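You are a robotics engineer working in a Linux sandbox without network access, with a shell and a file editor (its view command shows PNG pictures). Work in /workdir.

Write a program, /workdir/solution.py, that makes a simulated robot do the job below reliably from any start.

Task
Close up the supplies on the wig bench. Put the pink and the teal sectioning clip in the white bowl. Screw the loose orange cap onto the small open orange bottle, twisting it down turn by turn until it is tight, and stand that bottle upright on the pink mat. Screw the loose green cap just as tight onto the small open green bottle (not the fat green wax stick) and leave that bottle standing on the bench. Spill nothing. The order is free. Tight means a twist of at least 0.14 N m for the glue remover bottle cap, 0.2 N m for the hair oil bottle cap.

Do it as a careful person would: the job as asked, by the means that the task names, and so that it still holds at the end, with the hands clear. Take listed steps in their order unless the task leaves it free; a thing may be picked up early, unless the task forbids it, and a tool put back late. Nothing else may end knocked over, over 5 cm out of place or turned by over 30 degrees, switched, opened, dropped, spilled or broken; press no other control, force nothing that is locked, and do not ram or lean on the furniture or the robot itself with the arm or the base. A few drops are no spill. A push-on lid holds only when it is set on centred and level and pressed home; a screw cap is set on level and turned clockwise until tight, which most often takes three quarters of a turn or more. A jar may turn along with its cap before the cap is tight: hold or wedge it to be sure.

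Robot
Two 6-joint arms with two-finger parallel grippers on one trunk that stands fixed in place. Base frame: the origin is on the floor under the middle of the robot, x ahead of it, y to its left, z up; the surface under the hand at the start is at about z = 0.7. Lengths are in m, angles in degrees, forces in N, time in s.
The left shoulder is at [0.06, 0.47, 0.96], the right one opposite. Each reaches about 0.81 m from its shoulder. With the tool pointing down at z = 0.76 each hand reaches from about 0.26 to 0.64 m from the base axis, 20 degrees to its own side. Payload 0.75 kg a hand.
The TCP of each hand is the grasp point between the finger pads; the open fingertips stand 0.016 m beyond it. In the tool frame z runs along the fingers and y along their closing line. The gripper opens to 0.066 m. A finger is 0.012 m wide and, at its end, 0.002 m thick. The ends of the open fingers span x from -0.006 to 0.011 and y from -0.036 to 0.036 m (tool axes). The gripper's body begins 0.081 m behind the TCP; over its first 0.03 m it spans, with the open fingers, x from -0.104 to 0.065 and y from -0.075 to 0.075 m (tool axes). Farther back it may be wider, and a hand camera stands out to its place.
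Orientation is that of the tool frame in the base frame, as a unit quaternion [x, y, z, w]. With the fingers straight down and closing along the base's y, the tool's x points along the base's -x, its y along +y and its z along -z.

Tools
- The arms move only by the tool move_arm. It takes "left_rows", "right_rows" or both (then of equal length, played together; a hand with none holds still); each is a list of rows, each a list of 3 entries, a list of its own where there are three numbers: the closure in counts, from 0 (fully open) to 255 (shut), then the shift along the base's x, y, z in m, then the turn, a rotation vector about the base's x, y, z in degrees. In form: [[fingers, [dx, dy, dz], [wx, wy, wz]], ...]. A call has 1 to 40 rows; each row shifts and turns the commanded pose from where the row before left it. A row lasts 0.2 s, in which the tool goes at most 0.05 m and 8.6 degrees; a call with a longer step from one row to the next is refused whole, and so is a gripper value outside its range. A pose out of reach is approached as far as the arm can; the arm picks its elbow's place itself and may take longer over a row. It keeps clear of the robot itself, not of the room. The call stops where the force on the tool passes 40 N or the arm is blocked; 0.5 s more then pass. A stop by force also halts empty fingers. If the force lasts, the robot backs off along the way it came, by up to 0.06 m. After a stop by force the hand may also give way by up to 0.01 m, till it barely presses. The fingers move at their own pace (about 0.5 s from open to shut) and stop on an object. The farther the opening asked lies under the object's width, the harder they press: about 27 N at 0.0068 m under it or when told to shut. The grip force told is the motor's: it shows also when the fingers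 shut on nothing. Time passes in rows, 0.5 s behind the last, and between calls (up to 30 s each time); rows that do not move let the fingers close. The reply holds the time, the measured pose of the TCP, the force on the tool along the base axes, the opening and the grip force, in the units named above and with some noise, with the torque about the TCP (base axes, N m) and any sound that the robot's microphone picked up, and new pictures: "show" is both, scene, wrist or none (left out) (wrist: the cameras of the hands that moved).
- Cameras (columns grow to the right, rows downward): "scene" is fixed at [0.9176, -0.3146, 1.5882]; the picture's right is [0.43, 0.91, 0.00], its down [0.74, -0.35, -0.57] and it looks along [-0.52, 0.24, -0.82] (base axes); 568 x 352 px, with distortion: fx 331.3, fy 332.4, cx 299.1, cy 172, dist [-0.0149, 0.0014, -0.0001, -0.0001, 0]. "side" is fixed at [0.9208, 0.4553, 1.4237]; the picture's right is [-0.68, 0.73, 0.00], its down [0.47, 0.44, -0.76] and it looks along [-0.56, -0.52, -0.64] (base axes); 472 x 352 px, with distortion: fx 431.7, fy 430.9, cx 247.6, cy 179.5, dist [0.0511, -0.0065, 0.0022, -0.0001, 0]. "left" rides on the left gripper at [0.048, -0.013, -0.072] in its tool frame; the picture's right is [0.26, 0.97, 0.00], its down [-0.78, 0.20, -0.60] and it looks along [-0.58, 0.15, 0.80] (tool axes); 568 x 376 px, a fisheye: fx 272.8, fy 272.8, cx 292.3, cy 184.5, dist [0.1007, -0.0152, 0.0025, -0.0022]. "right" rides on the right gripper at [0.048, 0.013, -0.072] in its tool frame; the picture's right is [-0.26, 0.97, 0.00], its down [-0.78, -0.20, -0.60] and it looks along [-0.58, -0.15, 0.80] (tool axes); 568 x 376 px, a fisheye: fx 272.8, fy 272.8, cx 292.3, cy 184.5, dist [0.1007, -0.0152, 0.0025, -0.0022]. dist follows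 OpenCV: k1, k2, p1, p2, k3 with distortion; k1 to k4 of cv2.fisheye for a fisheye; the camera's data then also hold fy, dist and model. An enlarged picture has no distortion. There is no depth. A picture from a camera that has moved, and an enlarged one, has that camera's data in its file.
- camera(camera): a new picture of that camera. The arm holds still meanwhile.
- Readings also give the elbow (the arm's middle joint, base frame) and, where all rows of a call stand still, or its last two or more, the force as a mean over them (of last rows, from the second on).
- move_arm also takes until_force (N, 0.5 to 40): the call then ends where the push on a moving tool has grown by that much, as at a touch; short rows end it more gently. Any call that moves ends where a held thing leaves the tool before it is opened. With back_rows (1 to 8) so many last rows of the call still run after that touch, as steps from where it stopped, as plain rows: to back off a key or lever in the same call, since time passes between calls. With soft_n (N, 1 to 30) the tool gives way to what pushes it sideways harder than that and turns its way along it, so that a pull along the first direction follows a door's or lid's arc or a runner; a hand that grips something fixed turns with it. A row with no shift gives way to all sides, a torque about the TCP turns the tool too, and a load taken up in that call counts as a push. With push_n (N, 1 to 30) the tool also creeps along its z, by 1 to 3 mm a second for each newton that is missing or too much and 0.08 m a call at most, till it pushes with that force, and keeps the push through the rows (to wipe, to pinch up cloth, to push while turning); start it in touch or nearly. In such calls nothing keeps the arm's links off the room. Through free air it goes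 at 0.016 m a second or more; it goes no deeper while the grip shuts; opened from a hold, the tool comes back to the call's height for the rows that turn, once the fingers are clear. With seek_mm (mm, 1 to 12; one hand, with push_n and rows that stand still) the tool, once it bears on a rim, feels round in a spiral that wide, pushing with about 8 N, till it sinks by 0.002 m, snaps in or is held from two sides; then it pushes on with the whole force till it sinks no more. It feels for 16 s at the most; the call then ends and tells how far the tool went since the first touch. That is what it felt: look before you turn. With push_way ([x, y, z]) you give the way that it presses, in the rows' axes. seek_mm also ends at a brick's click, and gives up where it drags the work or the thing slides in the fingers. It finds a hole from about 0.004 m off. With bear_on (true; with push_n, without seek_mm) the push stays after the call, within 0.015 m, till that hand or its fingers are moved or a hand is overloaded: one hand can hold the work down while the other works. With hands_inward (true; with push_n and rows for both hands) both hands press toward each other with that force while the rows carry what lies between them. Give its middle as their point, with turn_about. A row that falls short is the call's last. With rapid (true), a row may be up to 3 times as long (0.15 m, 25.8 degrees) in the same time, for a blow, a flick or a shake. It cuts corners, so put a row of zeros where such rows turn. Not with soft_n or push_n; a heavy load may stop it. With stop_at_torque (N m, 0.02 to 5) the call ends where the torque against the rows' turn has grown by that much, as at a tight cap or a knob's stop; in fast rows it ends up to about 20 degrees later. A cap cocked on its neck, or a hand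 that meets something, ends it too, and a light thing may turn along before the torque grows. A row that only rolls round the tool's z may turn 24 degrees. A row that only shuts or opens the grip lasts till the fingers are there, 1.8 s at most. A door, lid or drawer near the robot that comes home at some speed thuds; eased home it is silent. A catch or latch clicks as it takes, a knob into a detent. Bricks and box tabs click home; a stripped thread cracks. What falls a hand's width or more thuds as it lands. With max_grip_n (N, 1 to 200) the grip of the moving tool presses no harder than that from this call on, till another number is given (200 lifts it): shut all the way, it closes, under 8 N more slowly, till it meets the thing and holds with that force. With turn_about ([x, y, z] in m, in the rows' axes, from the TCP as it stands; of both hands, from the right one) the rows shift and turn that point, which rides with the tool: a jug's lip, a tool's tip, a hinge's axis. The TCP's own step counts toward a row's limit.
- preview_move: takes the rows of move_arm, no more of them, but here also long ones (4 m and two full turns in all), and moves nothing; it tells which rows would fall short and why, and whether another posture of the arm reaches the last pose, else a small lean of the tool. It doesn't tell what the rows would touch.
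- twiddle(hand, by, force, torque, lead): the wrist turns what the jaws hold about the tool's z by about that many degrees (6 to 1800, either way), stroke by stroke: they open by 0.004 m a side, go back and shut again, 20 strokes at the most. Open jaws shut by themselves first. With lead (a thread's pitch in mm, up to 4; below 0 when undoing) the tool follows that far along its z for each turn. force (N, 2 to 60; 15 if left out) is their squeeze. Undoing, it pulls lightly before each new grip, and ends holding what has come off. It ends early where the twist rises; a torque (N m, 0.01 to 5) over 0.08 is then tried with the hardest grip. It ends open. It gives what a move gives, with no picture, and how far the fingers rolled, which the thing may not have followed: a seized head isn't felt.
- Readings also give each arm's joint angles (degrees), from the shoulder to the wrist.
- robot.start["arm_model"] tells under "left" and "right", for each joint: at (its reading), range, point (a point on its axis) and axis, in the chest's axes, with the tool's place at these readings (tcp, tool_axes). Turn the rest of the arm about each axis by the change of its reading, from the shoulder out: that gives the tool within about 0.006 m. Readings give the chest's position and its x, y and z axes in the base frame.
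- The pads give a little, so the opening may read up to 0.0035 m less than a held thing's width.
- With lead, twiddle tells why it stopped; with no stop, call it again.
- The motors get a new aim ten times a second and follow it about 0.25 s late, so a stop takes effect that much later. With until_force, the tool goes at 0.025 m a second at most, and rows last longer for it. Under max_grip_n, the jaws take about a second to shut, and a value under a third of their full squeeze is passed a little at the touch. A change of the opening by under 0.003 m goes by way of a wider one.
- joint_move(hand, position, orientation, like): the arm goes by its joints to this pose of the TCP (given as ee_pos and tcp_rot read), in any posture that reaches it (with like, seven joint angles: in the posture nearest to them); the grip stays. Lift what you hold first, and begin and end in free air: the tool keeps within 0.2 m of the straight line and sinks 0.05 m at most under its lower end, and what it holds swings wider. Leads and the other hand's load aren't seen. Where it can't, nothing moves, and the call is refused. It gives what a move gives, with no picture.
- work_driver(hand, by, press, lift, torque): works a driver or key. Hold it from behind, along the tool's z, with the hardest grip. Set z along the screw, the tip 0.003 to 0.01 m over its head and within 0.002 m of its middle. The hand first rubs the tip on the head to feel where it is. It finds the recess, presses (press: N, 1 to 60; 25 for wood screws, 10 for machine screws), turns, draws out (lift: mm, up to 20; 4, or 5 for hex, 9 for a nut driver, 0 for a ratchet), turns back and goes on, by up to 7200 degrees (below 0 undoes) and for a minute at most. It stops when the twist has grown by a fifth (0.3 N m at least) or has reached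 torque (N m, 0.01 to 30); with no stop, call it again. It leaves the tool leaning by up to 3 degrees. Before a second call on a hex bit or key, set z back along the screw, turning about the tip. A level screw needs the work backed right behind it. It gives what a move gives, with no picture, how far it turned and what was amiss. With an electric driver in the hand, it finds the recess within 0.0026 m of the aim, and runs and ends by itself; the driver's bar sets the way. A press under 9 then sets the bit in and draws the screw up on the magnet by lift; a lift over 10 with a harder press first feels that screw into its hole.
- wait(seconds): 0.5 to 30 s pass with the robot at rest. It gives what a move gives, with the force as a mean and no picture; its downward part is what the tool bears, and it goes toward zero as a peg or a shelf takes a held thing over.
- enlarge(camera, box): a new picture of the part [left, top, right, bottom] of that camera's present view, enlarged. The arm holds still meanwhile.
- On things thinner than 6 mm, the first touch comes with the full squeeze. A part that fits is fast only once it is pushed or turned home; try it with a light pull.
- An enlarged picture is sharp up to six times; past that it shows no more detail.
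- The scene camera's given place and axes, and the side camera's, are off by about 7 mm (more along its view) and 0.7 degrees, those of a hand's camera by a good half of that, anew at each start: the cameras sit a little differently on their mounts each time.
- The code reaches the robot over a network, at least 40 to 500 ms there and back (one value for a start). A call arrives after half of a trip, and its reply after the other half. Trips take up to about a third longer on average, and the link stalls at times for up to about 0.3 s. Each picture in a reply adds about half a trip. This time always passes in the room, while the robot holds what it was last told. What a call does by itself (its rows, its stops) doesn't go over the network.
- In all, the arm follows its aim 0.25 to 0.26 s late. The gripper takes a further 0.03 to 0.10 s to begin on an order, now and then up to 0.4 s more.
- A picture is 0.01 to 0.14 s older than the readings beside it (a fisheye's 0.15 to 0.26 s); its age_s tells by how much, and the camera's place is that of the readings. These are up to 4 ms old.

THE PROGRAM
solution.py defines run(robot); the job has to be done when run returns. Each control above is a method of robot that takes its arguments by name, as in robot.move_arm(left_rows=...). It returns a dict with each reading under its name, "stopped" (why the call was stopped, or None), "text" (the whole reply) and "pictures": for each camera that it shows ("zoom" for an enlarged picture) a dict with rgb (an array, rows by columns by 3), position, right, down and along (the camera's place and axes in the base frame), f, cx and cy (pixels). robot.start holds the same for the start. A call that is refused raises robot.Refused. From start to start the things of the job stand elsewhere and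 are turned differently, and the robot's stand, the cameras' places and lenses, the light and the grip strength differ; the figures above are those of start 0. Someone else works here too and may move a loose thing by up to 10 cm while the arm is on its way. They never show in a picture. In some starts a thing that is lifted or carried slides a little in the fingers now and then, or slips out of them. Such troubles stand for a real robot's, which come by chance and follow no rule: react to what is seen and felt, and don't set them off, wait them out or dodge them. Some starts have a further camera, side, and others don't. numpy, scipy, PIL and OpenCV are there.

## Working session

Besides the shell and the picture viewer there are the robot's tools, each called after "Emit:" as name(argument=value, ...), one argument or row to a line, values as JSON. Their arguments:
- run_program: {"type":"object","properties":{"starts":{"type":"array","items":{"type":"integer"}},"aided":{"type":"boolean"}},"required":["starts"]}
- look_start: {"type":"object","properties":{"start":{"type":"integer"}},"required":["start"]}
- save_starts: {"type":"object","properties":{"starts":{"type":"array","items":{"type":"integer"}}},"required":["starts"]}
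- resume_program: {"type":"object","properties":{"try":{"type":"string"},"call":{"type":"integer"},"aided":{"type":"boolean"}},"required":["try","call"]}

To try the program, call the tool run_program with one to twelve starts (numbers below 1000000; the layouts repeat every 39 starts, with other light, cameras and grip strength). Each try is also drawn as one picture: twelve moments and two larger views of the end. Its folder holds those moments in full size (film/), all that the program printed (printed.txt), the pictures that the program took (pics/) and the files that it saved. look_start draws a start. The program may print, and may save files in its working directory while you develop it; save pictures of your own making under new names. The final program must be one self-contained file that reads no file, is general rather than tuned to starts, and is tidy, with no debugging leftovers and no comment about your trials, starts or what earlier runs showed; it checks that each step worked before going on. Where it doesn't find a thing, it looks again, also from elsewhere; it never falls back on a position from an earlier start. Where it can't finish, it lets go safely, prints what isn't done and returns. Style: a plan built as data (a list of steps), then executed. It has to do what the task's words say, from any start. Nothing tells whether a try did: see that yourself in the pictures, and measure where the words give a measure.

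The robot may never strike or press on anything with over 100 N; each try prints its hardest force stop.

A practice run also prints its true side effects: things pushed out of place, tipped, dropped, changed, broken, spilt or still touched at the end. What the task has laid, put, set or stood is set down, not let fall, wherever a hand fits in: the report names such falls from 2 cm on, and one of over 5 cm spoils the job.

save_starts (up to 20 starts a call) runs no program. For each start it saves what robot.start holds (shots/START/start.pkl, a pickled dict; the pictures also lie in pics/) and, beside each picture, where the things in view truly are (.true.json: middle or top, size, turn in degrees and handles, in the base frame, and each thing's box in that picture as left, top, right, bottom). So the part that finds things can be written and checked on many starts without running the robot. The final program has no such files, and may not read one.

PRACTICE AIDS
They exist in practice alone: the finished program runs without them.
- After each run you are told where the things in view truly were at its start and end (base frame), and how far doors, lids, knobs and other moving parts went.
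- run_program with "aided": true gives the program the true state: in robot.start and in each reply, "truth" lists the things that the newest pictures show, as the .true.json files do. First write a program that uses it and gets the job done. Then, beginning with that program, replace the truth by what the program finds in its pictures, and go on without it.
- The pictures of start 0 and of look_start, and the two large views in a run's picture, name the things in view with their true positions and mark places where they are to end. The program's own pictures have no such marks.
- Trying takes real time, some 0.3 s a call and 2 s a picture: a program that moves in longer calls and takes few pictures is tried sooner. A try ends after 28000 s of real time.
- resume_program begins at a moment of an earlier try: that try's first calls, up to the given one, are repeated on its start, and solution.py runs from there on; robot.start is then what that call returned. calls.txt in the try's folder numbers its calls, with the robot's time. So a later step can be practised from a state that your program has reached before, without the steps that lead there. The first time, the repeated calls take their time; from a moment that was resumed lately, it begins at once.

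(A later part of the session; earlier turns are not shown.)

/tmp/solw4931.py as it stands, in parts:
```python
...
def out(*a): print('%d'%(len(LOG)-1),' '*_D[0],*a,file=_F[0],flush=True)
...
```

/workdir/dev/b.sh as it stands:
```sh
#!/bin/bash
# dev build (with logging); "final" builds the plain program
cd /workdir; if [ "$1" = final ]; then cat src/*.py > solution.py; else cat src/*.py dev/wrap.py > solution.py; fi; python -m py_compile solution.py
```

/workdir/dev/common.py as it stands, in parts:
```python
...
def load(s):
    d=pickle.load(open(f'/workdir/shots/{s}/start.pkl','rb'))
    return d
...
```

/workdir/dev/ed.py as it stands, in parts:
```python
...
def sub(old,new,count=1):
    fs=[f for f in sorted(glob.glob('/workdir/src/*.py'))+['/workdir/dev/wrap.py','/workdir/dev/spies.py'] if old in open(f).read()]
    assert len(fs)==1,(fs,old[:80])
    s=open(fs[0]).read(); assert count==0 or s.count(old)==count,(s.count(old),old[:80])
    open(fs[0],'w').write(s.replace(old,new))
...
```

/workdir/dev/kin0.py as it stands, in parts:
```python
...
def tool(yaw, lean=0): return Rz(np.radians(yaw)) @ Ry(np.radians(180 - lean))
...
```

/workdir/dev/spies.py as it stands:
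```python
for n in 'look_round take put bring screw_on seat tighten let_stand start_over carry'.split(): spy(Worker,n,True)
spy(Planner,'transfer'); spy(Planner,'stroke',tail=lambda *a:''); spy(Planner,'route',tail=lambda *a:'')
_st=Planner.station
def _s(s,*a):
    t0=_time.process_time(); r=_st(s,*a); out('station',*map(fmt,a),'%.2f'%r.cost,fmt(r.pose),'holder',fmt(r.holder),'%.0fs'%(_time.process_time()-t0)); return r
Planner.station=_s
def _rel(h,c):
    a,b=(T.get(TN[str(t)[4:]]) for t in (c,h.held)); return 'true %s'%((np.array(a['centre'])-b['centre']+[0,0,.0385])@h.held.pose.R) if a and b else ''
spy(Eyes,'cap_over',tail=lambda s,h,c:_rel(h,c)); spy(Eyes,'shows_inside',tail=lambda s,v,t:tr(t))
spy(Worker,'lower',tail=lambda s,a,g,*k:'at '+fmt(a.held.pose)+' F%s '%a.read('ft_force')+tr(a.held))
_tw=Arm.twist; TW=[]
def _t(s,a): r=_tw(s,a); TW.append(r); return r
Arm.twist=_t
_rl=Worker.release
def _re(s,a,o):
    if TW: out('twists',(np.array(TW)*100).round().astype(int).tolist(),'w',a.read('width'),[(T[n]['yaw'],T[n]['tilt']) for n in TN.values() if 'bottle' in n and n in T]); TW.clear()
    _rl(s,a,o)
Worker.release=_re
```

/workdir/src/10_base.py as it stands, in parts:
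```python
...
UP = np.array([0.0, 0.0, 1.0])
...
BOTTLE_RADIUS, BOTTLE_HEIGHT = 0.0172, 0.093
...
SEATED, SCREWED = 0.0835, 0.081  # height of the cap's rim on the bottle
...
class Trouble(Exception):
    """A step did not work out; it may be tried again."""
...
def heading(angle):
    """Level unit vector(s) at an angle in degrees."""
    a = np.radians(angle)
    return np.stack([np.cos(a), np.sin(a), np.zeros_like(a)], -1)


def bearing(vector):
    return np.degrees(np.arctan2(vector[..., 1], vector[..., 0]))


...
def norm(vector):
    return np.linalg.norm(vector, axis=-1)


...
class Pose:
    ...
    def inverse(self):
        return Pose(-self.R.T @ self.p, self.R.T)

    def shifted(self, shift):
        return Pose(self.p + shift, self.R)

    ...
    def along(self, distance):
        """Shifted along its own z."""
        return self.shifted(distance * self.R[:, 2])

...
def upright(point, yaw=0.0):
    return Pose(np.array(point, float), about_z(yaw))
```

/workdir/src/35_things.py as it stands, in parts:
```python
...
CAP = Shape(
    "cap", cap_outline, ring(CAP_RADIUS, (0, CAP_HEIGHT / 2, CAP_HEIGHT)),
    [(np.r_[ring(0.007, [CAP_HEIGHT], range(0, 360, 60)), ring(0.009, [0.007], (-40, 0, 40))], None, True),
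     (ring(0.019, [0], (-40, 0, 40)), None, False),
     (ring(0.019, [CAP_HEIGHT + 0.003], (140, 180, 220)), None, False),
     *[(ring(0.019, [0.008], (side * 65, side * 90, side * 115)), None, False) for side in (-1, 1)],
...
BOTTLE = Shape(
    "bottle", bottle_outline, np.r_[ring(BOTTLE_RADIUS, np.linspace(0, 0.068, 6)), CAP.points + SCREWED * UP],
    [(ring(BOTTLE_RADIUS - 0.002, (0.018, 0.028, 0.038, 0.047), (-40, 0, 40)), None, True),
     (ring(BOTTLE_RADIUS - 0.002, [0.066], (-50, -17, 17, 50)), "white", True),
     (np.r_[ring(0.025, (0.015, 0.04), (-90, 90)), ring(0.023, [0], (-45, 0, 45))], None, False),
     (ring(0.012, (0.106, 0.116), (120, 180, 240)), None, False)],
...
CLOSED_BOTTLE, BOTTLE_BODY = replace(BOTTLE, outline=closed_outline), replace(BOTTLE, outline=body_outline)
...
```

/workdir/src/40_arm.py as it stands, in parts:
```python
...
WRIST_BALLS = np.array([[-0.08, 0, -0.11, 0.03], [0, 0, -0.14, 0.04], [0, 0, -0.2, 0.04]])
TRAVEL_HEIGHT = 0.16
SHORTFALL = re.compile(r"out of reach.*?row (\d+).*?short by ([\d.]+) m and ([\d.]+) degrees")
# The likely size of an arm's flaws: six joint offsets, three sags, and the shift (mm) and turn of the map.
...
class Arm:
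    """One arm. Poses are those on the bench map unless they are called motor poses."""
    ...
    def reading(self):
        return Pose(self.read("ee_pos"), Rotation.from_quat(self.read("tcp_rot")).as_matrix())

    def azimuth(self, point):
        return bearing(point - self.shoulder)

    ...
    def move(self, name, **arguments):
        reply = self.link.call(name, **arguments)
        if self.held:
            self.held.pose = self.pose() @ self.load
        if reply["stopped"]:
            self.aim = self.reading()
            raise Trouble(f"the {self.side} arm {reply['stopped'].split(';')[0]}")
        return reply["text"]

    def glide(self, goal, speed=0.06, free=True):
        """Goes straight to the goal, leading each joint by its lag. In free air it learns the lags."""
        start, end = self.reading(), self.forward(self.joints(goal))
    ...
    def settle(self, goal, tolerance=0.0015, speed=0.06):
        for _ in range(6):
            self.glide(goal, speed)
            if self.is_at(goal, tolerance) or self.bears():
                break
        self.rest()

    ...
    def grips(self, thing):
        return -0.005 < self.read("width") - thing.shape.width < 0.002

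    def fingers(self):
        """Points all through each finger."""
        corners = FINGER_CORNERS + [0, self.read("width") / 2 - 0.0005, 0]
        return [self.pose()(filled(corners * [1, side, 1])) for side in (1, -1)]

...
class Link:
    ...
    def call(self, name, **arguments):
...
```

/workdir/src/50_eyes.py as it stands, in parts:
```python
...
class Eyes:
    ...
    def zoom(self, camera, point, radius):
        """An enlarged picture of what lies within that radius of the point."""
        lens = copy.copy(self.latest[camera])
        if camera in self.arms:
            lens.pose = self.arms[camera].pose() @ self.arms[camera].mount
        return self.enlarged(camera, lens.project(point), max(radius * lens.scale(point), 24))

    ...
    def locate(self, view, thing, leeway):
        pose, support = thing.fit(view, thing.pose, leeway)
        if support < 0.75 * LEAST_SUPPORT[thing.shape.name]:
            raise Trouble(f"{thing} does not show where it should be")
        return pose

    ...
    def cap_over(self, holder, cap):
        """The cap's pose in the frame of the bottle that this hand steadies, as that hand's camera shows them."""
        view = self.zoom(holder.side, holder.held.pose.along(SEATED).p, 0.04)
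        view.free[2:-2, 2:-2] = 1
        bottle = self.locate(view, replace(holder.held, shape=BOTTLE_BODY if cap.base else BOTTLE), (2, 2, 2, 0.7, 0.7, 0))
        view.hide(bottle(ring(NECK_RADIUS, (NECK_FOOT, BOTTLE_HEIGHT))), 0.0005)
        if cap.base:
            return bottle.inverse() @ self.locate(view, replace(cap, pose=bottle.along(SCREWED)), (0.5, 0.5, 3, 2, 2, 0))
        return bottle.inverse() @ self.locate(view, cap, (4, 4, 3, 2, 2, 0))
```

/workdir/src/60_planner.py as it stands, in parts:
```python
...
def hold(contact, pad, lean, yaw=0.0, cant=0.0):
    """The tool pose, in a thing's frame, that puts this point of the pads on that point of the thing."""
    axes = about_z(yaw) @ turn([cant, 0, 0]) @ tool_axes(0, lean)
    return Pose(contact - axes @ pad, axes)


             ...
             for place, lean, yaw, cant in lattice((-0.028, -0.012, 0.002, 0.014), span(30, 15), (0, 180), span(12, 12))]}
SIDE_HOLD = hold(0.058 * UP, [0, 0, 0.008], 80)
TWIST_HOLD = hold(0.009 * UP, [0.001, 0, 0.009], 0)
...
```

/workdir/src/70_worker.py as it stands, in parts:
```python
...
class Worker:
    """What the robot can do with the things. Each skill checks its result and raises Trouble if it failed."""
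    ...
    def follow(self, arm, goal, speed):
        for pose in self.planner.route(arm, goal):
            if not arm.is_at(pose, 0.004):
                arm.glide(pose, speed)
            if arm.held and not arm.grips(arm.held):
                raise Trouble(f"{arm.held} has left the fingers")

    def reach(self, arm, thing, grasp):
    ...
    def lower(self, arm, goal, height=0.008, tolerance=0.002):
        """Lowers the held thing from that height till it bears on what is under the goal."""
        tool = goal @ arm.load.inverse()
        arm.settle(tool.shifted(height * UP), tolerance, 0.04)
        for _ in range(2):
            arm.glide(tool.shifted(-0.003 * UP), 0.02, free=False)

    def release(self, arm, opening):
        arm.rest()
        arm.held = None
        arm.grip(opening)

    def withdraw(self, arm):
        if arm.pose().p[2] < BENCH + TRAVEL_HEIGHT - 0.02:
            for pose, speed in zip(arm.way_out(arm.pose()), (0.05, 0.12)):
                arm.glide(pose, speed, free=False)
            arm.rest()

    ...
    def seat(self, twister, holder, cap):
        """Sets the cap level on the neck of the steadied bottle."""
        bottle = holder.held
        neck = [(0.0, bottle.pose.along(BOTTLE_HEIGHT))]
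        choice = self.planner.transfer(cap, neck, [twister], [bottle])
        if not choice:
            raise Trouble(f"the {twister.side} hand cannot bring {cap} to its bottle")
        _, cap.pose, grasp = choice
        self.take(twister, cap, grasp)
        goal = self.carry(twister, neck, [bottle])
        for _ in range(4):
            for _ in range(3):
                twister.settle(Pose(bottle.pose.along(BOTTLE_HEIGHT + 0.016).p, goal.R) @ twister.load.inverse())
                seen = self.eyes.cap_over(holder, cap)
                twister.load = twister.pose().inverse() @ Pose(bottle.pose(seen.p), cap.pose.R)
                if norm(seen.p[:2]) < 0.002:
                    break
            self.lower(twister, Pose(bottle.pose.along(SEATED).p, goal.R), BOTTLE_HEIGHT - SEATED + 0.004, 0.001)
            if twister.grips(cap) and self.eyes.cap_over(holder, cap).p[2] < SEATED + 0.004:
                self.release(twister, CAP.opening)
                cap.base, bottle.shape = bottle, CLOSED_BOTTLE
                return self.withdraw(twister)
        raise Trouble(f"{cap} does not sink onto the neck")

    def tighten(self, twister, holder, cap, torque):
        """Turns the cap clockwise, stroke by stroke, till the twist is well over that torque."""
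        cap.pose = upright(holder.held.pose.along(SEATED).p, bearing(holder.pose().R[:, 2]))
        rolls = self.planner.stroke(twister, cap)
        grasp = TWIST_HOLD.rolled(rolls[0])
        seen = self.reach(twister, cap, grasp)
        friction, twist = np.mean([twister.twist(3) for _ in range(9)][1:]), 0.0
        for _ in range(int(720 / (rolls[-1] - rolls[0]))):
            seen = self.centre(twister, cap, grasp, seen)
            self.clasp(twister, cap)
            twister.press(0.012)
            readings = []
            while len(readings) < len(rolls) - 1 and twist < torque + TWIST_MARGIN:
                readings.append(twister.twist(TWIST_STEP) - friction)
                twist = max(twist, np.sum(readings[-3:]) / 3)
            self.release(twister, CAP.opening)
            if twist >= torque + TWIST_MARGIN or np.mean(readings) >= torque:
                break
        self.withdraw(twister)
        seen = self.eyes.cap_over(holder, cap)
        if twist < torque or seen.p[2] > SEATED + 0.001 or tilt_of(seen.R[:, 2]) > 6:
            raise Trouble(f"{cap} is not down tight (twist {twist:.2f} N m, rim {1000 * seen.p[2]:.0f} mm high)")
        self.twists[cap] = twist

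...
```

```bash
cd /workdir && cat runs/025_start0/printed.txt | cut -c1-200
```

```text
(-1, 0) (-1.5 2.8 98) t1/1 > [91.  87.9] (0.1 -1.4 89) t1/1 (0.7 -0.7 85) t1/1
(2, 0) (1.5 -2.8 99) t1/1 > [92.6 92.3 92.1 92.3 92.3 92.4 92.4] (4.9 2.3 93) t2/1
(-1, 2.5) (-3.0 4.1 97) t0/1 > [92.2 92.1 92.3 92.1 92.1 92.2 92.2] (6.1 8.0 93) t2/1
(-1, -2.5) (-3.6 0.6 96) t0/1 > [92.1 91.6 91.5 91.5 91.6 91.6 91.7] (0.2 -4.2 93) t2/2
(-4, 0) (-5.8 2.6 98) t1/1 > [92.1 91.8 91.7 91.6 85.9] (-1.4 -0.1 87) t1/1 (-0.7 -0.7 84) t1/1
(1, 2) (-0.1 2.8 97) t2/1 > [92.7 92.5 92.5 92.4 92.4 92.4 92.6] (3.6 -0.6 94) t3/2
(1, -2) (-0.6 -2.1 100) t3/1 > [92.3 92.  85.3] (-0.7 0.7 86) t3/1 (-0.7 -0.7 84) t2/1
(-1, 0) (-3.6 2.0 94) t1/1 > [91.8 88.3 87.5] (-1.4 -0.1 89) t1/1 (-1.4 -0.1 84) t2/1
(2, 0) (0.0 0.0 98) t1/1 > [92.7 92.5 92.6 92.5 92.6 92.6 92.6] (9.8 1.8 93) t3/1
(-1, 2.5) (-4.4 4.1 94) t1/1 > [91.6 92.  92.  92.1 92.  92.  92.1] (-2.2 2.0 93) t2/1
(-1, -2.5) (-0.1 1.4 98) t1/1 > [91.6 91.5 91.3 91.3 91.5 91.7 91.7] (0.8 -2.1 93) t3/2
(-4, 0) (-7.9 1.8 100) t1/1 > [91.4 87.4] (-2.1 0.6 89) t1/1 (-1.4 -0.1 84) t2/1
(1, 2) (-0.8 3.5 96) t1/1 > [92.7 92.6 92.7 92.5 92.5 92.6 92.6] (4.2 0.2 93) t3/2
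(1, -2) (2.9 -1.3 101) t2/1 > [92.2 92.3 92.3 92.2 92.2 92.2 92.2] (4.3 -2.7 93) t3/2
```

```bash
cd /workdir && cat > /tmp/bk.py <<'E'
import pickle,numpy as np
np.set_printoptions(precision=1,suppress=True,linewidth=200)
L=pickle.load(open('/workdir/runs/025_start0/log.pkl','rb'))
a=np.radians(-47); rad=np.array([np.cos(a),np.sin(a),0]); tan=np.cross([0,0,1],rad); B=np.array([rad,tan,[0,0,1]])
last=L[0][2]; rows=[]
for i,(n,k,d) in enumerate(L):
    if 'left_ee_pos' in d: last=d
    if n=='enlarge':
        T={t['name']:t for t in d['truth']}
        if 'hair oil bottle cap' not in T or 'hair oil bottle' not in T: continue
        c,b=np.array(T['hair oil bottle cap']['centre']),np.array(T['hair oil bottle']['centre'])
        rows.append(np.r_[i,B@(c-last['left_ee_pos'])*1e3,B@(b-last['right_ee_pos'])*1e3,(c[2]-b[2]+.0385)*1e3,B@last['left_ft_force'],B@last['left_moment']*10])
rows=np.array(rows); rows[:,1:7]-=np.median(rows[:,1:7],0)
for r in rows[:45]: print(r)
print(rows[:,1:7].std(0))
E
python /tmp/bk.py; grep cap_over runs/025_start0/trace.txt | cut -c1-120 | head -20
```

```text
[  3.   -0.4  -0.6  -0.7  -0.1   0.1  -0.7 107.5   0.4  -0.3  -2.8  -0.8  -3.1   0. ]
[ 5.   0.5  0.3 -0.6 -0.1  0.1 -0.6 97.5  3.5 -0.1  5.9 -0.4  4.6  0.6]
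[ 8.   0.5 -0.3  0.2 -0.3  0.6 -0.4 88.5 -8.4  0.8  3.6 -0.9 -3.6  0.4]
[10.   1.   0.5  0.1 -0.1 -0.3 -0.4 84.5 -1.6 -0.6  5.4  1.6  4.7 -0.3]
[ 14.    0.2   0.   -0.6  -0.    0.   -0.9 109.5   5.3   0.8  -1.2  -0.4   0.1   0.4]
[ 16.    0.6   0.    0.   -0.1   0.   -0.6  98.5 -15.3   1.7   5.2  -0.4   4.4   0.7]
[24.   0.2  0.3 -0.3  0.3 -0.7  0.2 92.5  2.7 -2.4  8.6 -1.  -4.6 -0.3]
[ 27.    0.5  -0.5  -0.1   0.2  -0.8   0.  107.5   7.1  -1.3  -2.    0.1   4.3   0.2]
[29.   0.   0.  -0.2  0.2 -0.8  0.  96.5  3.9  0.3  7.1 -0.9  4.4  1.4]
[37.  -0.2  0.5 -0.3  0.1 -0.3 -0.2 92.5  1.4 -1.4  5.4 -0.9 -5.4  0. ]
[ 40.   -0.2  -0.7   0.5  -0.1  -0.5  -0.3 110.5  -8.6  -0.2  -1.5   0.6  -1.7  -0.8]
[42.  -0.   0.2  0.4  0.5  0.2 -0.3 95.5  3.8 -0.4  5.4  0.9  4.5 -0.1]
[50.   0.4  0.3  0.2 -0.1  0.2  0.1 92.5 -1.4 -1.3  8.4  0.5 -4.9 -0.8]
[ 54.    0.5   0.1   0.1  -0.2   0.1  -0.1 108.5  -6.6   0.4  -3.3   0.6  -3.9  -0.3]
[56.   0.3 -0.6 -0.7  0.4 -0.5 -0.1 97.5  4.4  0.9  4.8 -0.5  4.9  0.7]
[62.   0.2  0.   0.  -0.3 -0.4 -0.1 86.5 -1.  -2.4  3.2  0.  -5.4 -0.8]
[64.   0.5 -0.   0.2  0.  -0.3 -0.2 83.5  4.5 -2.1  5.6  0.3  4.7 -0.1]
[ 68.    0.4  -0.9  -0.4  -0.1   0.2  -0.5 110.5  13.3  -1.   -1.4   1.    4.   -0.4]
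[ 70.    0.8  -0.2  -0.1   0.4  -0.4  -0.3  96.5 -15.1   0.4   5.   -0.7   4.6   0.5]
[78.   0.3  0.   0.3  0.2 -0.3 -0.1 93.5 -2.3 -1.4  6.1 -0.5 -4.7  0. ]
[ 81.    0.1  -0.7  -0.1   0.3  -0.4  -0.2 110.5   7.2  -0.9  -2.8   0.6   0.8  -0.2]
[ 83.    0.2  -0.    0.1   0.3  -0.4  -0.2  99.5 -11.6   0.7   5.    0.3   4.2   0.5]
[87.  -0.5  0.6 -0.4 -0.   0.3 -0.1 85.5  2.2 -1.   2.4  0.3 -2.  -0.4]
[89.   0.1  0.1  0.5  0.2  0.4  0.  83.5 -9.9 -0.6  8.9  0.7  7.2 -0.3]
[ 93.    0.4  -0.3   0.1  -0.1  -0.1   0.  108.5  -6.1   1.1  -2.1  -0.5  -1.9   0. ]
[95.   0.1  0.1  0.3 -0.4 -0.1  0.2 93.5  4.8 -0.9  5.5 -0.7  4.4  0.7]
[99.  -0.5 -0.1  0.5  0.3 -0.3  0.  88.5 -9.  -1.3  2.5  0.1 -4.  -0.8]
[101.   -0.8   0.1  -0.3   0.6  -0.3   0.   83.5  -1.9  -0.3   5.8   0.9   4.3  -0.2]
[106.   -0.2  -0.5   1.   -0.4  -0.   -0.3 109.5  -9.6   0.7  -2.1  -0.7  -4.    0.2]
[108.   -0.2  -0.2   0.5  -0.5   0.1  -0.1  97.5 -12.   -0.2   4.2   1.    4.7   0.1]
[116.    0.2   0.4  -0.2   0.2   0.1   0.2  92.5   0.9  -1.1   5.5  -0.8  -4.5  -0.2]
[119.   -0.3  -0.3  -0.1  -0.1   0.    0.1 109.5  -3.    0.7  -1.9  -0.9  -1.4   0.2]
[121.   -0.4   0.3   0.   -0.2   0.1   0.1  93.5   3.7  -1.7   5.1   1.3   4.4  -0.3]
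[129.   -0.   -0.    0.    0.5   0.1   0.3  92.5   0.3  -2.3   7.4  -1.7  -4.9  -0.2]
[133.    0.3  -0.2  -0.    0.8   0.1   0.1 109.5 -11.3   0.5  -2.1  -0.9  -2.7   0.4]
[136.   -0.4  -0.8  -0.3   0.2  -0.6   0.1 107.5  -9.2   0.4  -2.1  -1.1  -4.2   0. ]
[138.   -0.2  -0.2  -0.2   0.2  -0.6   0.1  97.5   2.7   1.    5.7  -0.1   4.5  -0.2]
[146.   -0.5   1.1   0.2  -0.1  -0.3   0.1  92.5  -2.1  -1.8   7.3  -0.1  -4.3  -0.7]
[149.   -0.5  -0.8  -0.4   0.3   0.4   0.  109.5   4.1  -0.1  -2.3  -0.4   0.1   0.4]
[151.   -0.4  -0.1   0.2   0.3   0.4   0.   99.5   2.4   1.4   4.9  -0.7   4.4   0.4]
[154.   -0.4   0.9   0.    0.    0.6   0.1  88.5 -10.   -0.1   2.5   0.4  -4.2  -0.4]
[156.   -0.3   0.3   0.4   0.3  -0.1   0.   83.5  -5.4  -1.    5.7  -0.6   5.6  -0.5]
[160.   -0.5   0.4   0.1  -0.1  -0.3  -0.1 109.5  -1.6   0.   -0.5  -0.3   3.3   0.4]
[162.   -0.   -0.    0.7  -0.4  -0.2   0.1  95.5  -4.4   1.5   5.9  -0.6   4.6   0.3]
[170.   -0.2   0.2  -0.2  -0.4   0.3   0.2  92.5   3.3  -2.9   7.5  -1.1  -3.9   0. ]
[0.4 0.4 0.4 0.3 0.3 0.3]
3  cap_over right green cap -> (0.0020 -0.0001 0.1079 y-120 t1) true [0.003 0.001 0.107] 
14  cap_over right green cap -> (0.0012 -0.0003 0.1097 y-120 t1) true [0.001 0.    0.109] 
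27  cap_over right green cap -> (-0.0012 0.0000 0.1071 y-120 t1) true [0.001 0.    0.107] 
40  cap_over right green cap -> (0.0010 -0.0030 0.1094 y-120 t2) true [ 0.003 -0.002  0.11 ] 
54  cap_over right green cap -> (0.0013 0.0020 0.1078 y-120 t2) true [0.004 0.002 0.108] 
68  cap_over right green cap -> (-0.0007 -0.0001 0.1103 y-120 t1) true [-0.     0.001  0.111] 
81  cap_over right green cap -> (-0.0013 0.0013 0.1101 y-120 t2) true [0.001 0.002 0.111] 
93  cap_over right green cap -> (0.0009 -0.0012 0.1080 y-120 t1) true [ 0.002 -0.002  0.108] 
106  cap_over right green cap -> (0.0006 0.0017 0.1085 y-120 t1) true [0.002 0.001 0.109] 
119  cap_over right green cap -> (-0.0005 -0.0016 0.1091 y-120 t2) true [ 0.002 -0.002  0.109] 
133  cap_over right green cap -> (0.0015 0.0041 0.1090 y-121 t2) true [0.004 0.004 0.109] 
136  cap_over right green cap -> (0.0005 0.0008 0.1073 y-120 t2) true [0.003 0.001 0.107] 
149  cap_over right green cap -> (-0.0004 -0.0006 0.1089 y-121 t2) true [0.002 0.    0.109] 
160  cap_over right green cap -> (0.0004 -0.0015 0.1094 y-121 t2) true [ 0.003 -0.001  0.109] 
173  cap_over right green cap -> (0.0003 0.0024 0.1079 y-121 t2) true [0.002 0.003 0.108] 
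```

```bash
cd /workdir && cat > /tmp/st.py <<'E'
import pickle,sys,re,collections,numpy as np
for run in sys.argv[1:]:
    L=pickle.load(open(f'/workdir/runs/{run}/log.pkl','rb'))
    print(run,len(L),collections.Counter(n for n,_,_ in L),[d['clock'] for _,_,d in L if 'clock' in d][-1])
    prev=0; S=collections.defaultdict(list)
    for l in open(f'/workdir/runs/{run}/trace.txt'):
        w=l.split()
        if not w or not w[0].isdigit(): continue
        i=int(w[0])
        if w[1]=='settle':
            m=re.search(r'\) ([\d. ]*)-> None',l); S[m[1]].append(i-prev)
        prev=i
    for k,v in S.items(): print('  ',k,len(v),sum(v),v)
E
python /tmp/st.py 020_start0 020_start12; grep -E "^[0-9]+ +> " runs/020_start12/trace.txt | cut -c1-70 | head -40; ls -la --time-style=full-iso runs/020_start*/film.png runs/02[2-5]*/film.png runs/018*/film.png
```

```text
020_start0 1029 Counter({'move_arm': 770, 'enlarge': 182, 'camera': 43, 'joint_move': 33, 'start': 1}) 1324.5
   0.003  22 47 [2, 2, 2, 2, 2, 2, 2, 2, 2, 2, 2, 2, 5, 2, 2, 2, 2, 2, 2, 2, 2, 2]
    56 199 [7, 7, 2, 2, 2, 4, 2, 2, 3, 2, 3, 3, 2, 3, 2, 3, 14, 4, 2, 4, 6, 2, 2, 2, 11, 4, 3, 3, 4, 2, 4, 3, 2, 2, 7, 2, 3, 3, 2, 5, 2, 2, 2, 2, 5, 4, 2, 4, 2, 3, 2, 4, 11, 2, 5, 2]
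   0.002 0.04  10 29 [5, 4, 3, 2, 2, 2, 5, 2, 2, 2]
   0.004  5 20 [4, 4, 4, 4, 4]
   0.001 0.04  10 33 [2, 2, 4, 2, 7, 4, 3, 4, 2, 3]
020_start12 1236 Counter({'move_arm': 887, 'enlarge': 249, 'camera': 62, 'joint_move': 37, 'start': 1}) 1721.4
   0.003  30 60 [2, 2, 2, 2, 2, 2, 2, 2, 2, 2, 2, 2, 2, 2, 2, 2, 2, 2, 2, 2, 2, 2, 2, 2, 2, 2, 2, 2, 2, 2]
    53 132 [4, 4, 3, 2, 2, 2, 2, 2, 2, 2, 2, 2, 3, 2, 2, 3, 6, 3, 2, 4, 2, 2, 7, 2, 2, 3, 2, 3, 2, 2, 2, 2, 2, 2, 2, 2, 2, 2, 2, 3, 2, 2, 2, 3, 2, 2, 2, 2, 2, 2, 2, 2, 5]
   0.002 0.04  18 38 [3, 3, 2, 2, 2, 2, 2, 2, 2, 2, 2, 2, 2, 2, 2, 2, 2, 2]
   0.004  12 48 [4, 4, 4, 4, 4, 4, 4, 4, 4, 4, 4, 4]
   0.001 0.04  16 56 [3, 3, 3, 3, 4, 6, 6, 2, 3, 3, 3, 4, 2, 2, 3, 6]
20  > start_over
24   > look_round
34  > bring pink clip [96] white bowl
34   > take left pink clip (-0.0175 0.0000 0.0174 y-180 l-15)
48   > put left [96] white bowl
48    > carry left [96] 0.07 []
65  > bring teal clip [19] white bowl
65   > take right teal clip (0.0170 0.0000 0.0185 y0 l0)
86   > put right [19] white bowl
86    > carry right [19] 0.07 [pink clip]
103  > screw_on orange cap orange bottle 0.14
103   > bring green bottle [409]
103    > take left green bottle (0.0019 0.0000 0.0526 y0 l15)
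120    > put left [409] None
120     > carry left [409] 0.015 []
136   > bring orange bottle [[0 (0.4482 0.0262 0.7000 y72 t0)]]
136    > take left orange bottle (0.0019 0.0000 0.0526 y0 l15)
148    > put left [[0 (0.4482 0.0262 0.7000 y72 t0)]] None
148     > carry left [[0 (0.4482 0.0262 0.7000 y72 t0)]] 0.015 []
164   > take right orange bottle (-0.0079 0.0000 0.0594 y0 l80)
180   > seat left right orange cap
180    > take left orange cap (0.0009 0.0000 0.0194 y0 l12)
193    > carry left [[0 (0.4516 0.0302 0.7921 y72 t0)]] 0.022 [orange 
207  > start_over
207   > put left [1134]
207    > carry left [1134] 0.015 []
227   > let_stand right
235   > look_round
245  > screw_on orange cap orange bottle 0.14
245   > take right orange bottle (-0.0079 0.0000 0.0594 y0 l80)
259   > seat left right orange cap
259    > take left orange cap (0.0009 0.0000 0.0194 y0 l12)
272    > carry left [[0 (0.4536 0.0315 0.7924 y82 t0)]] 0.022 [orange 
290  > start_over
290   > put left [1155]
290    > carry left [1155] 0.015 []
310   > let_stand right
318   > look_round
326  > screw_on orange cap orange bottle 0.14
326   > take right orange bottle (-0.0079 0.0000 0.0594 y0 l80)
-rw-r--r-- 1 agent agent 1516507 1970-01-01 00:00:00.000000000 +0000 runs/018_start0/film.png
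-rw-r--r-- 1 agent agent 1548141 1970-01-01 00:00:00.000000000 +0000 runs/018_start1/film.png
-rw-r--r-- 1 agent agent 1598763 1970-01-01 00:00:00.000000000 +0000 runs/018_start12/film.png
-rw-r--r-- 1 agent agent 1598026 1970-01-01 00:00:00.000000000 +0000 runs/020_start0/film.png
-rw-r--r-- 1 agent agent 1611348 1970-01-01 00:00:00.000000000 +0000 runs/020_start1/film.png
-rw-r--r-- 1 agent agent 1629471 1970-01-01 00:00:00.000000000 +0000 runs/020_start12/film.png
-rw-r--r-- 1 agent agent 1503153 1970-01-01 00:00:00.000000000 +0000 runs/022_start0/film.png
-rw-r--r-- 1 agent agent 1254357 1970-01-01 00:00:00.000000000 +0000 runs/023_start0/film.png
-rw-r--r-- 1 agent agent 1336682 1970-01-01 00:00:00.000000000 +0000 runs/024_start0/film.png
-rw-r--r-- 1 agent agent 1339099 1970-01-01 00:00:00.000000000 +0000 runs/025_start0/film.png
```

```bash
cd /workdir && cat dev/ed.py && python - <<'E'
import sys; sys.path.insert(0,'dev')
from ed import *
sub('''        for _ in range(4):
            for _ in range(3):
                twister.settle(Pose(bottle.pose.along(BOTTLE_HEIGHT + 0.016).p, goal.R) @ twister.load.inverse())
                seen = self.eyes.cap_over(holder, cap)
                twister.load = twister.pose().inverse() @ Pose(bottle.pose(seen.p), cap.pose.R)
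                if norm(seen.p[:2]) < 0.002:
                    break
            self.lower(twister, Pose(bottle.pose.along(SEATED).p, goal.R), BOTTLE_HEIGHT - SEATED + 0.004, 0.001)
            if twister.grips(cap) and self.eyes.cap_over(holder, cap).p[2] < SEATED + 0.004:
                self.release(twister, CAP.opening)
                cap.base, bottle.shape = bottle, CLOSED_BOTTLE
                return self.withdraw(twister)
        raise Trouble(f"{cap} does not sink onto the neck")
''','''        for width in (0.002, 0.003, 0.002, 0.004):
            mouth = Pose(holder.steadied().along(BOTTLE_HEIGHT).p, goal.R)
            for _ in range(3):
                twister.settle(mouth.along(0.016) @ twister.load.inverse(), 0.003)
                seen = self.eyes.cap_over(holder, cap)
                twister.load = twister.pose().inverse() @ Pose(holder.steadied()(seen.p), cap.pose.R)
                if norm(seen.p[:2]) < 0.004:
                    break
            self.feel_for(twister, mouth, width)
            if cap.pose.p[2] < holder.steadied().p[2] + SEATED + 0.003:
                self.release(twister, CAP.opening)
                cap.base, bottle.shape = bottle, CLOSED_BOTTLE
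                return self.withdraw(twister)
        raise Trouble(f"{cap} does not sink onto the neck")

    def feel_for(self, arm, mouth, width):
        """Slides the held cap over a bottle's mouth in a zigzag, bearing on it lightly, till it sinks onto the neck."""
        tool, (outward, aside) = mouth @ arm.load.inverse(), heading(arm.azimuth(mouth.p) + np.array([0, 90]))
        arm.glide(tool.shifted(0.003 * UP - 0.005 * outward - width * aside), 0.03)
        for ahead, side in zip(np.arange(-0.005, 0.0025, 0.001), itertools.cycle((1, -1))):
            arm.glide(tool.shifted(ahead * outward + side * width * aside - 0.006 * UP), 0.008, free=False)
            sunk = mouth.p[2] - arm.held.pose.p[2]
            if sunk > 0.004:
                return arm.glide(arm.pose().shifted((sunk - 0.015) * UP), 0.015, free=False)
''')
sub('''        view = self.zoom(holder.side, holder.held.pose.along(SEATED).p, 0.04)
        view.free[2:-2, 2:-2] = 1
        bottle = self.locate(view, replace(holder.held, shape=BOTTLE_BODY if cap.base else BOTTLE), (2, 2, 2, 0.7, 0.7, 0))
''','''        bottle = replace(holder.held, pose=holder.steadied(), shape=BOTTLE_BODY if cap.base else BOTTLE)
        view = self.zoom(holder.side, bottle.pose.along(SEATED).p, 0.04)
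        view.free[2:-2, 2:-2] = 1
        bottle = self.locate(view, bottle, (2, 2, 2, 0.7, 0.7, 0))
''')
sub('''    def fingers(self):''','''    def steadied(self):
        """The pose of the bottle that stands on the bench between the fingers."""
        pose = self.pose() @ self.load
        return upright(pose.along(STEADYING_HEIGHT).p - STEADYING_HEIGHT * UP, bearing(pose.R[:, 0]))

    def fingers(self):''')
sub('TRAVEL_HEIGHT = 0.16\n','TRAVEL_HEIGHT, STEADYING_HEIGHT = 0.16, 0.058\n')
sub('SIDE_HOLD = hold(0.058 * UP,','SIDE_HOLD = hold(STEADYING_HEIGHT * UP,')
sub('cap.pose = upright(holder.held.pose.along(SEATED).p,','cap.pose = upright(holder.steadied().along(SEATED).p,')
# a lost load is noticed after every move
sub('''        reply = self.link.call(name, **arguments)
        if self.held:
            self.held.pose = self.pose() @ self.load
        if reply["stopped"]:
            self.aim = self.reading()
            raise Trouble(f"the {self.side} arm {reply['stopped'].split(';')[0]}")
        return reply["text"]
''','''        reply = self.link.call(name, **arguments)
        if self.held:
            self.held.pose = self.pose() @ self.load
        if reply["stopped"]:
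            self.aim = self.reading()
            raise Trouble(f"the {self.side} arm {reply['stopped'].split(';')[0]}")
        if self.held and not self.grips(self.held):
            raise Trouble(f"{self.held} has left the fingers")
        return reply["text"]
''')
sub('''                arm.glide(pose, speed)
            if arm.held and not arm.grips(arm.held):
                raise Trouble(f"{arm.held} has left the fingers")
''','''                arm.glide(pose, speed)
''')
E
cat >> dev/spies.py <<'E'
_gl=Arm.glide; GZ=[]
def _g(s,*a,**k):
    _gl(s,*a,**k)
    if s.held and 'mouth' in OBJ:
        d=(s.held.pose.p-OBJ['mouth'].p)*1e3; o=heading(s.azimuth(s.held.pose.p)); GZ.append('(%.1f %.1f %.1f)'%(d@o,d@np.cross(UP,o),d[2]))
Arm.glide=_g
_ff=Worker.feel_for
def _f2(s,a,m,w):
    OBJ['mouth']=m; GZ.clear()
    try: _ff(s,a,m,w)
    finally: OBJ.pop('mouth'); out('feel',*GZ)
Worker.feel_for=_f2
E
dev/b.sh
```

```text
import glob
def sub(old,new,count=1):
    fs=[f for f in sorted(glob.glob('/workdir/src/*.py'))+['/workdir/dev/wrap.py','/workdir/dev/spies.py'] if old in open(f).read()]
    assert len(fs)==1,(fs,old[:80])
    s=open(fs[0]).read(); assert count==0 or s.count(old)==count,(s.count(old),old[:80])
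    open(fs[0],'w').write(s.replace(old,new))
def block(start,end,new):
    fs=[f for f in sorted(glob.glob('/workdir/src/*.py')) if start in open(f).read()]
    assert len(fs)==1,(fs,start)
    s=open(fs[0]).read(); assert s.count(start)==1,start
    a=s.index(start); b=s.index(end,a+1) if end else len(s)
    open(fs[0],'w').write(s[:a]+new+s[b:])
```

Emit:
run_program(
  starts=[1,12],
  aided=true,
)

```text
start 1: the program ran to its end; ended at 619 s after 545 calls; force stops 0; side effects: none; picture: runs/026_start1/film.png
truly, at the start (base frame, m): sectioning clip middle [0.306, 0.273, 0.705], turned 123.0 degrees; tint bowl middle [0.256, -0.091, 0.729], turned -90.0 degrees; sectioning clip middle [0.299, -0.214, 0.705], turned 14.0 degrees; glue remover bottle middle [0.488, 0.221, 0.746], turned -58.0 degrees; heat mat top [0.63, -0.12, 0.703], turned 82.0 degrees; hair oil bottle middle [0.513, 0.068, 0.746], turned -57.0 degrees; pink clip jaw middle [0.306, 0.273, 0.712], turned to -0.0 degrees (shut 0.0, open 28.0); teal clip jaw middle [0.299, -0.214, 0.712], turned to -0.0 degrees (shut 0.0, open 28.0); black clip jaw middle [0.518, 0.36, 0.712], turned to -0.0 degrees (shut 0.0, open 28.0); sectioning clip middle [0.519, 0.36, 0.705], turned -1.0 degrees; wax stick cap middle [0.66, 0.33, 0.806], turned -78.0 degrees; hot comb cord middle [0.437, -0.262, 0.721]; glue remover bottle cap middle [0.59, 0.18, 0.708], turned -90.0 degrees; hair oil bottle cap middle [0.58, 0.1, 0.708], turned -90.0 degrees; green hair wax stick middle [0.66, 0.33, 0.758], turned -78.0 degrees
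truly, at the end (base frame, m): sectioning clip middle [0.258, -0.073, 0.734], turned -134.0 degrees; tint bowl middle [0.258, -0.084, 0.729], turned -88.0 degrees; sectioning clip middle [0.262, -0.094, 0.733], turned 59.0 degrees; glue remover bottle middle [0.634, -0.099, 0.749], turned -64.0 degrees; heat mat top [0.63, -0.12, 0.703], turned 82.0 degrees; hair oil bottle middle [0.457, 0.05, 0.746], turned -70.0 degrees; teal clip jaw middle [0.262, -0.091, 0.739], turned to -0.0 degrees (shut 0.0, open 28.0); pink clip jaw middle [0.257, -0.076, 0.74], turned to -0.0 degrees (shut 0.0, open 28.0); hair oil bottle cap middle [0.457, 0.05, 0.789], turned -25.0 degrees; hot comb cord middle [0.437, -0.267, 0.721]; hot comb dial middle [0.501, -0.325, 0.732], turned to 0.0 degrees (shut 0.0, open 240.0); electric hot comb middle [0.507, -0.343, 0.717], turned -90.0 degrees; black clip jaw middle [0.518, 0.36, 0.712], turned to -0.0 degrees (shut 0.0, open 28.0); sectioning clip middle [0.519, 0.36, 0.705], turned -1.0 degrees; glue remover bottle cap middle [0.634, -0.099, 0.791], turned -14.0 degrees
truly, parts that move: pink clip jaw turns from 0 (shut) to 28 (open) degrees: -0 at the start, -0 to -0 on the way, -0 at the end; teal clip jaw turns from 0 (shut) to 28 (open) degrees: -0 at the start, -0 to -0 on the way, -0 at the end; black clip jaw turns from 0 (shut) to 28 (open) degrees: -0 at the start, -0 to -0 on the way, -0 at the end; green wax stick twist base turns from 0 (shut) to 540 (open) degrees: -0 at the start, -0 to -0 on the way, -0 at the end; hot comb dial turns from 0 (shut) to 240 (open) degrees: 0 at the start, 0 to 0 on the way, 0 at the end; dryer switch slides from 0 (shut) to 12 (open) mm: 0 at the start, 0 to 0 on the way, 0 at the end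; tweezers arm turns from 0 (shut) to 6 (open) degrees: -0 at the start, -0 to -0 on the way, -0 at the end
Done: put the pink clip in the bowl.
Done: put the teal clip in the bowl.
Done: screw the orange cap tight.
Done: stand the orange bottle on the mat.
Done: screw the green cap tight.
Twist measured on the orange cap: 0.22 N m.
Twist measured on the green cap: 0.30 N m.

start 12: the program ran to its end; ended at 733 s after 575 calls; force stops 0; side effects: none; picture: runs/026_start12/film.png
truly, at the start (base frame, m): sectioning clip middle [0.296, 0.287, 0.705], turned -129.0 degrees; tint bowl middle [0.257, -0.01, 0.729], turned -1.0 degrees; sectioning clip middle [0.32, -0.101, 0.705], turned -4.0 degrees; glue remover bottle middle [0.444, 0.161, 0.746], turned 169.0 degrees; heat mat top [0.63, -0.12, 0.703], turned 82.0 degrees; hair oil bottle middle [0.447, -0.011, 0.746], turned 126.0 degrees; teal clip jaw middle [0.319, -0.101, 0.712], turned to -0.0 degrees (shut 0.0, open 28.0); pink clip jaw middle [0.297, 0.288, 0.712], turned to -0.0 degrees (shut 0.0, open 28.0); wax stick cap middle [0.66, 0.33, 0.806], turned -78.0 degrees; black clip jaw middle [0.519, 0.359, 0.712], turned to -0.0 degrees (shut 0.0, open 28.0); sectioning clip middle [0.519, 0.359, 0.705], turned -1.0 degrees; glue remover bottle cap middle [0.59, 0.18, 0.708], turned -90.0 degrees; green hair wax stick middle [0.66, 0.33, 0.758], turned -78.0 degrees; hot comb cord middle [0.443, -0.248, 0.72]; hair oil bottle cap middle [0.58, 0.1, 0.708], turned -90.0 degrees; green wax stick twist base middle [0.66, 0.33, 0.706], turned to -0.0 degrees (shut 0.0, open 540.0)
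truly, at the end (base frame, m): sectioning clip middle [0.283, -0.016, 0.734], turned 110.0 degrees; tint bowl middle [0.274, -0.012, 0.729], turned 8.0 degrees; sectioning clip middle [0.257, -0.01, 0.735], turned -68.0 degrees; glue remover bottle middle [0.623, -0.184, 0.749], turned 130.0 degrees; heat mat top [0.63, -0.12, 0.703], turned 82.0 degrees; hair oil bottle middle [0.455, 0.039, 0.746], turned 124.0 degrees; hot comb dial middle [0.5, -0.325, 0.732], turned to 0.0 degrees (shut 0.0, open 240.0); hot comb cord middle [0.443, -0.248, 0.718]; electric hot comb middle [0.507, -0.343, 0.716], turned -90.0 degrees; black clip jaw middle [0.519, 0.359, 0.712], turned to -0.0 degrees (shut 0.0, open 28.0); sectioning clip middle [0.519, 0.359, 0.705], turned -1.0 degrees; wax stick cap middle [0.66, 0.33, 0.806], turned -78.0 degrees; tint brush middle [0.483, 0.575, 0.703], turned -87.0 degrees; glue remover bottle cap middle [0.623, -0.184, 0.791], turned -92.0 degrees; green hair wax stick middle [0.66, 0.33, 0.758], turned -78.0 degrees; hair oil bottle cap middle [0.455, 0.039, 0.789], turned -8.0 degrees
truly, parts that move: teal clip jaw turns from 0 (shut) to 28 (open) degrees: -0 at the start, -0 to 1 on the way, -0 at the end; pink clip jaw turns from 0 (shut) to 28 (open) degrees: -0 at the start, -0 to -0 on the way, -0 at the end; black clip jaw turns from 0 (shut) to 28 (open) degrees: -0 at the start, -0 to -0 on the way, -0 at the end; green wax stick twist base turns from 0 (shut) to 540 (open) degrees: -0 at the start, -0 to -0 on the way, -0 at the end; hot comb dial turns from 0 (shut) to 240 (open) degrees: 0 at the start, 0 to 0 on the way, 0 at the end; dryer switch slides from 0 (shut) to 12 (open) mm: 0 at the start, 0 to 0 on the way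, 0 at the end; tweezers arm turns from 0 (shut) to 6 (open) degrees: -0 at the start, -0 to -0 on the way, -0 at the end
Done: put the pink clip in the bowl.
Done: put the teal clip in the bowl.
Done: screw the orange cap tight.
Done: stand the orange bottle on the mat.
Done: screw the green cap tight.
Twist measured on the orange cap: 0.21 N m.
Twist measured on the green cap: 0.29 N m.
```

```bash
cd /workdir; for r in 026_start1 026_start12; do echo == $r; grep -E "cap_over|XX|feel|twists|stroke|!!|station|> (bring|screw|start)" runs/$r/trace.txt | cut -c1-210; done; grep -E "bowl" runs/026_start12/trace.txt | grep fit | cut -c1-200
```

```text
== 026_start1
19  > start_over
40  > bring pink clip [96] white bowl
71  > bring teal clip [19] white bowl
103  > screw_on orange cap orange bottle 0.14
103   station orange bottle orange cap 3.34 (0.4482 0.0983 0.7000 y66 t0) holder right 4s
103   station orange bottle orange cap green bottle 3.01 (0.4722 0.0742 0.7000 y63 t0) holder right 4s
103   > bring orange bottle [[0 (0.4482 0.0983 0.7000 y66 t0)]]
171    cap_over right orange cap -> (-0.0006 0.0014 0.1113 y-109 t2) true [0.    0.    0.112] 
181    feel (-3.6 -1.1 4.1) (-3.1 0.6 -1.5) (-1.6 0.5 -1.6) (-1.1 0.7 -1.6) (1.0 0.2 -1.4) (1.1 0.5 -1.5) (1.6 0.3 -1.5) (2.4 0.1 -1.4) (2.5 -0.8 -6.6) (3.6 -0.7 -11.1)
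186    stroke left orange cap -> <19>  
233    twists [2, 1, -1, 3, 1, 8, 0, -1, 1, 9, 7, 4, 4, 6, 9, 10, 9, 11, 6, 13, 11, 6, 7, 7, 12, 9, 9] w 0.0223 [(-74.0, 1), (-57.0, 0), (130.0, 1), (-90.0, 0)]
262    twists [6, 3, 12, 2, 6, 12, 13, 10, 10, 8, 6, 5, 9, 5, 7, 8, 13, 7] w 0.0223 [(-73.0, 0), (-57.0, 0), (22.0, 0), (-90.0, 0)]
278    twists [8, 9, 9, 6, 14, 12, 27, 31] w 0.0223 [(-73.0, 1), (-57.0, 0), (-24.0, 1), (-90.0, 0)]
284    cap_over right orange cap -> (0.0001 0.0002 0.0808 y-0 t0) true [ 0.001 -0.     0.08 ] 
297  > bring orange bottle [135]
327  > screw_on green cap green bottle 0.2
327   station green bottle green cap 3.21 (0.4602 0.0623 0.7000 y63 t0) holder right 3s
327   > bring green bottle [[0 (0.4602 0.0623 0.7000 y63 t0)]]
402    cap_over right green cap -> (-0.0024 0.0042 0.1098 y-109 t1) true [-0.002  0.005  0.11 ] 
405    cap_over right green cap -> (-0.0010 -0.0007 0.1099 y-109 t1) true [-0.   -0.    0.11] 
412    feel (-3.8 -0.8 3.1) (-4.0 1.0 -1.6) (-0.6 -0.9 -1.6) (-0.8 -0.7 -1.7) (-0.0 -1.3 -3.1) (-0.5 1.0 -4.7) (-0.0 0.6 -11.2)
417    stroke left green cap -> <19>  
464    twists [5, 2, 3, 10, 3, 5, 4, 4, 2, 7, 6, 8, 9, 8, 9, 8, 13, 12, 8, 5, 5, 7, 6, 9, 10, 9, 3] w 0.0223 [(-64.0, 0), (-66.0, 1), (-14.0, 0), (151.0, 1)]
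493    twists [10, 8, 8, 6, 4, 8, 15, 10, 10, 10, 6, 13, 12, 6, 5, 13, 7, 8] w 0.0223 [(-64.0, 0), (-67.0, 1), (-14.0, 0), (46.0, 1)]
513    twists [15, 9, 10, 8, 8, 13, 11, 7, 12, 17, 26, 35, 41] w 0.0223 [(-64.0, 0), (-71.0, 1), (-14.0, 0), (-26.0, 0)]
519    cap_over right green cap -> (-0.0001 -0.0000 0.0801 y0 t0) true [0.   0.   0.08] 
532  > start_over
== 026_start12
20  > start_over
34  > bring pink clip [96] white bowl
63  > bring teal clip [19] white bowl
100  > screw_on orange cap orange bottle 0.14
100   station orange bottle orange cap 7.72 (0.3882 0.0143 0.7000 y-84 t0) holder left 4s
100   station orange bottle orange cap green bottle 2.36 (0.4482 0.0262 0.7000 y72 t0) holder right 5s
100   > bring green bottle [403]
134   > bring orange bottle [[0 (0.4482 0.0262 0.7000 y72 t0)]]
200    cap_over right orange cap -> (0.0020 -0.0024 0.1110 y-121 t1) true [ 0.003 -0.003  0.11 ] 
208    feel (-5.5 -2.3 2.0) (-3.7 0.9 -0.3) (-1.6 -0.2 -0.6) (-1.6 0.1 -0.6) (-0.6 -0.1 -0.5) (-0.1 0.2 -0.7) (-0.3 -0.4 -5.6) (0.7 -0.3 -10.0)
213    stroke left orange cap -> <19>  
267    twists [6, 2, 1, 9, 4, 8, 8, 4, 9, 1, 7, 8, 12, 8, 5, 9, 6, 7, 10, 13, 10, 10, 8, 12, 4, 5, 12] w 0.0224 [(158.0, 1), (126.0, 0), (91.0, 1), (-90.0, 0)]
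298    twists [7, 5, 7, 3, 9, 12, 6, 9, 12, 7, 9, 9, 8, 2, 11, 6, 6, 9] w 0.022 [(157.0, 0), (126.0, 0), (-16.0, 0), (-90.0, 0)]
317    twists [0, 8, 5, 11, 9, 15, 20, 26, 34] w 0.0227 [(155.0, 0), (126.0, 0), (-68.0, 1), (-90.0, 0)]
323    cap_over right orange cap -> (0.0001 0.0004 0.0805 y-0 t1) true [-0.     0.     0.081] 
336  > bring orange bottle [127]
367  > screw_on green cap green bottle 0.2
367   station green bottle green cap 2.49 (0.4602 0.0382 0.7000 y72 t0) holder right 3s
367   > bring green bottle [[0 (0.4602 0.0382 0.7000 y72 t0)]]
435    cap_over right green cap -> (0.0021 -0.0011 0.1119 y-119 t1) true [ 0.002 -0.001  0.111] 
442    feel (-5.5 -3.4 3.3) (-2.6 -1.5 -1.5) (-2.8 -1.2 -1.4) (-1.7 -0.2 -1.5) (0.7 -0.8 -3.9) (-0.1 -0.3 -4.0) (0.7 -0.4 -10.9)
447    stroke left green cap -> <19>  
502    twists [4, 3, 2, -1, 1, 4, 6, 2, 6, 5, 5, 4, 5, 0, -1, 4, 0, 1, 2, 2, 3, 8, 2, 12, 5, 5, 10] w 0.022 [(130.0, 0), (129.0, 1), (-92.0, 0), (150.0, 1)]
531    twists [5, 1, 3, 3, 1, 5, 4, 3, 3, 3, 5, 9, 4, 5, 7, 6, 6, 4] w 0.022 [(130.0, 0), (129.0, 0), (-92.0, 0), (43.0, 0)]
550    twists [4, 4, 5, 2, 3, 22, 25, 30, 41] w 0.0224 [(130.0, 0), (123.0, 1), (-92.0, 0), (-9.0, 1)]
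556    cap_over right green cap -> (0.0001 0.0004 0.0803 y-0 t1) true [ 0.   -0.    0.08] 
569  > start_over
13  fit (0.2580 -0.0090 0.7000 y0 t0) [6] -> [(0.2643 -0.0174 0.7001 y0 t0) 1] scene white bowl true [0.257, -0.01, 0.729] y-1.0 t0 
28    fit (0.2643 -0.0174 0.7000 y0 t0) [6] -> [(0.2613 -0.0177 0.7013 y0 t0) 1] right white bowl true [0.257, -0.01, 0.729] y-1.0 t0 
52    fit (0.2613 -0.0177 0.7000 y0 t0) [6] -> [(0.2599 -0.0157 0.6983 y0 t0) 0.999] left white bowl true [0.257, -0.01, 0.729] y-1.0 t0 
89    fit (0.2599 -0.0157 0.7000 y0 t0) [6] -> [(0.2642 -0.0166 0.6993 y0 t0) 1] right white bowl true [0.257, -0.01, 0.729] y-1.0 t0 
573    fit (0.2642 -0.0166 0.7000 y0 t0) [6] -> [(0.2731 -0.0185 0.7027 y0 t1) 0.972] right white bowl true [0.274, -0.012, 0.729] y8.0 t0 
```

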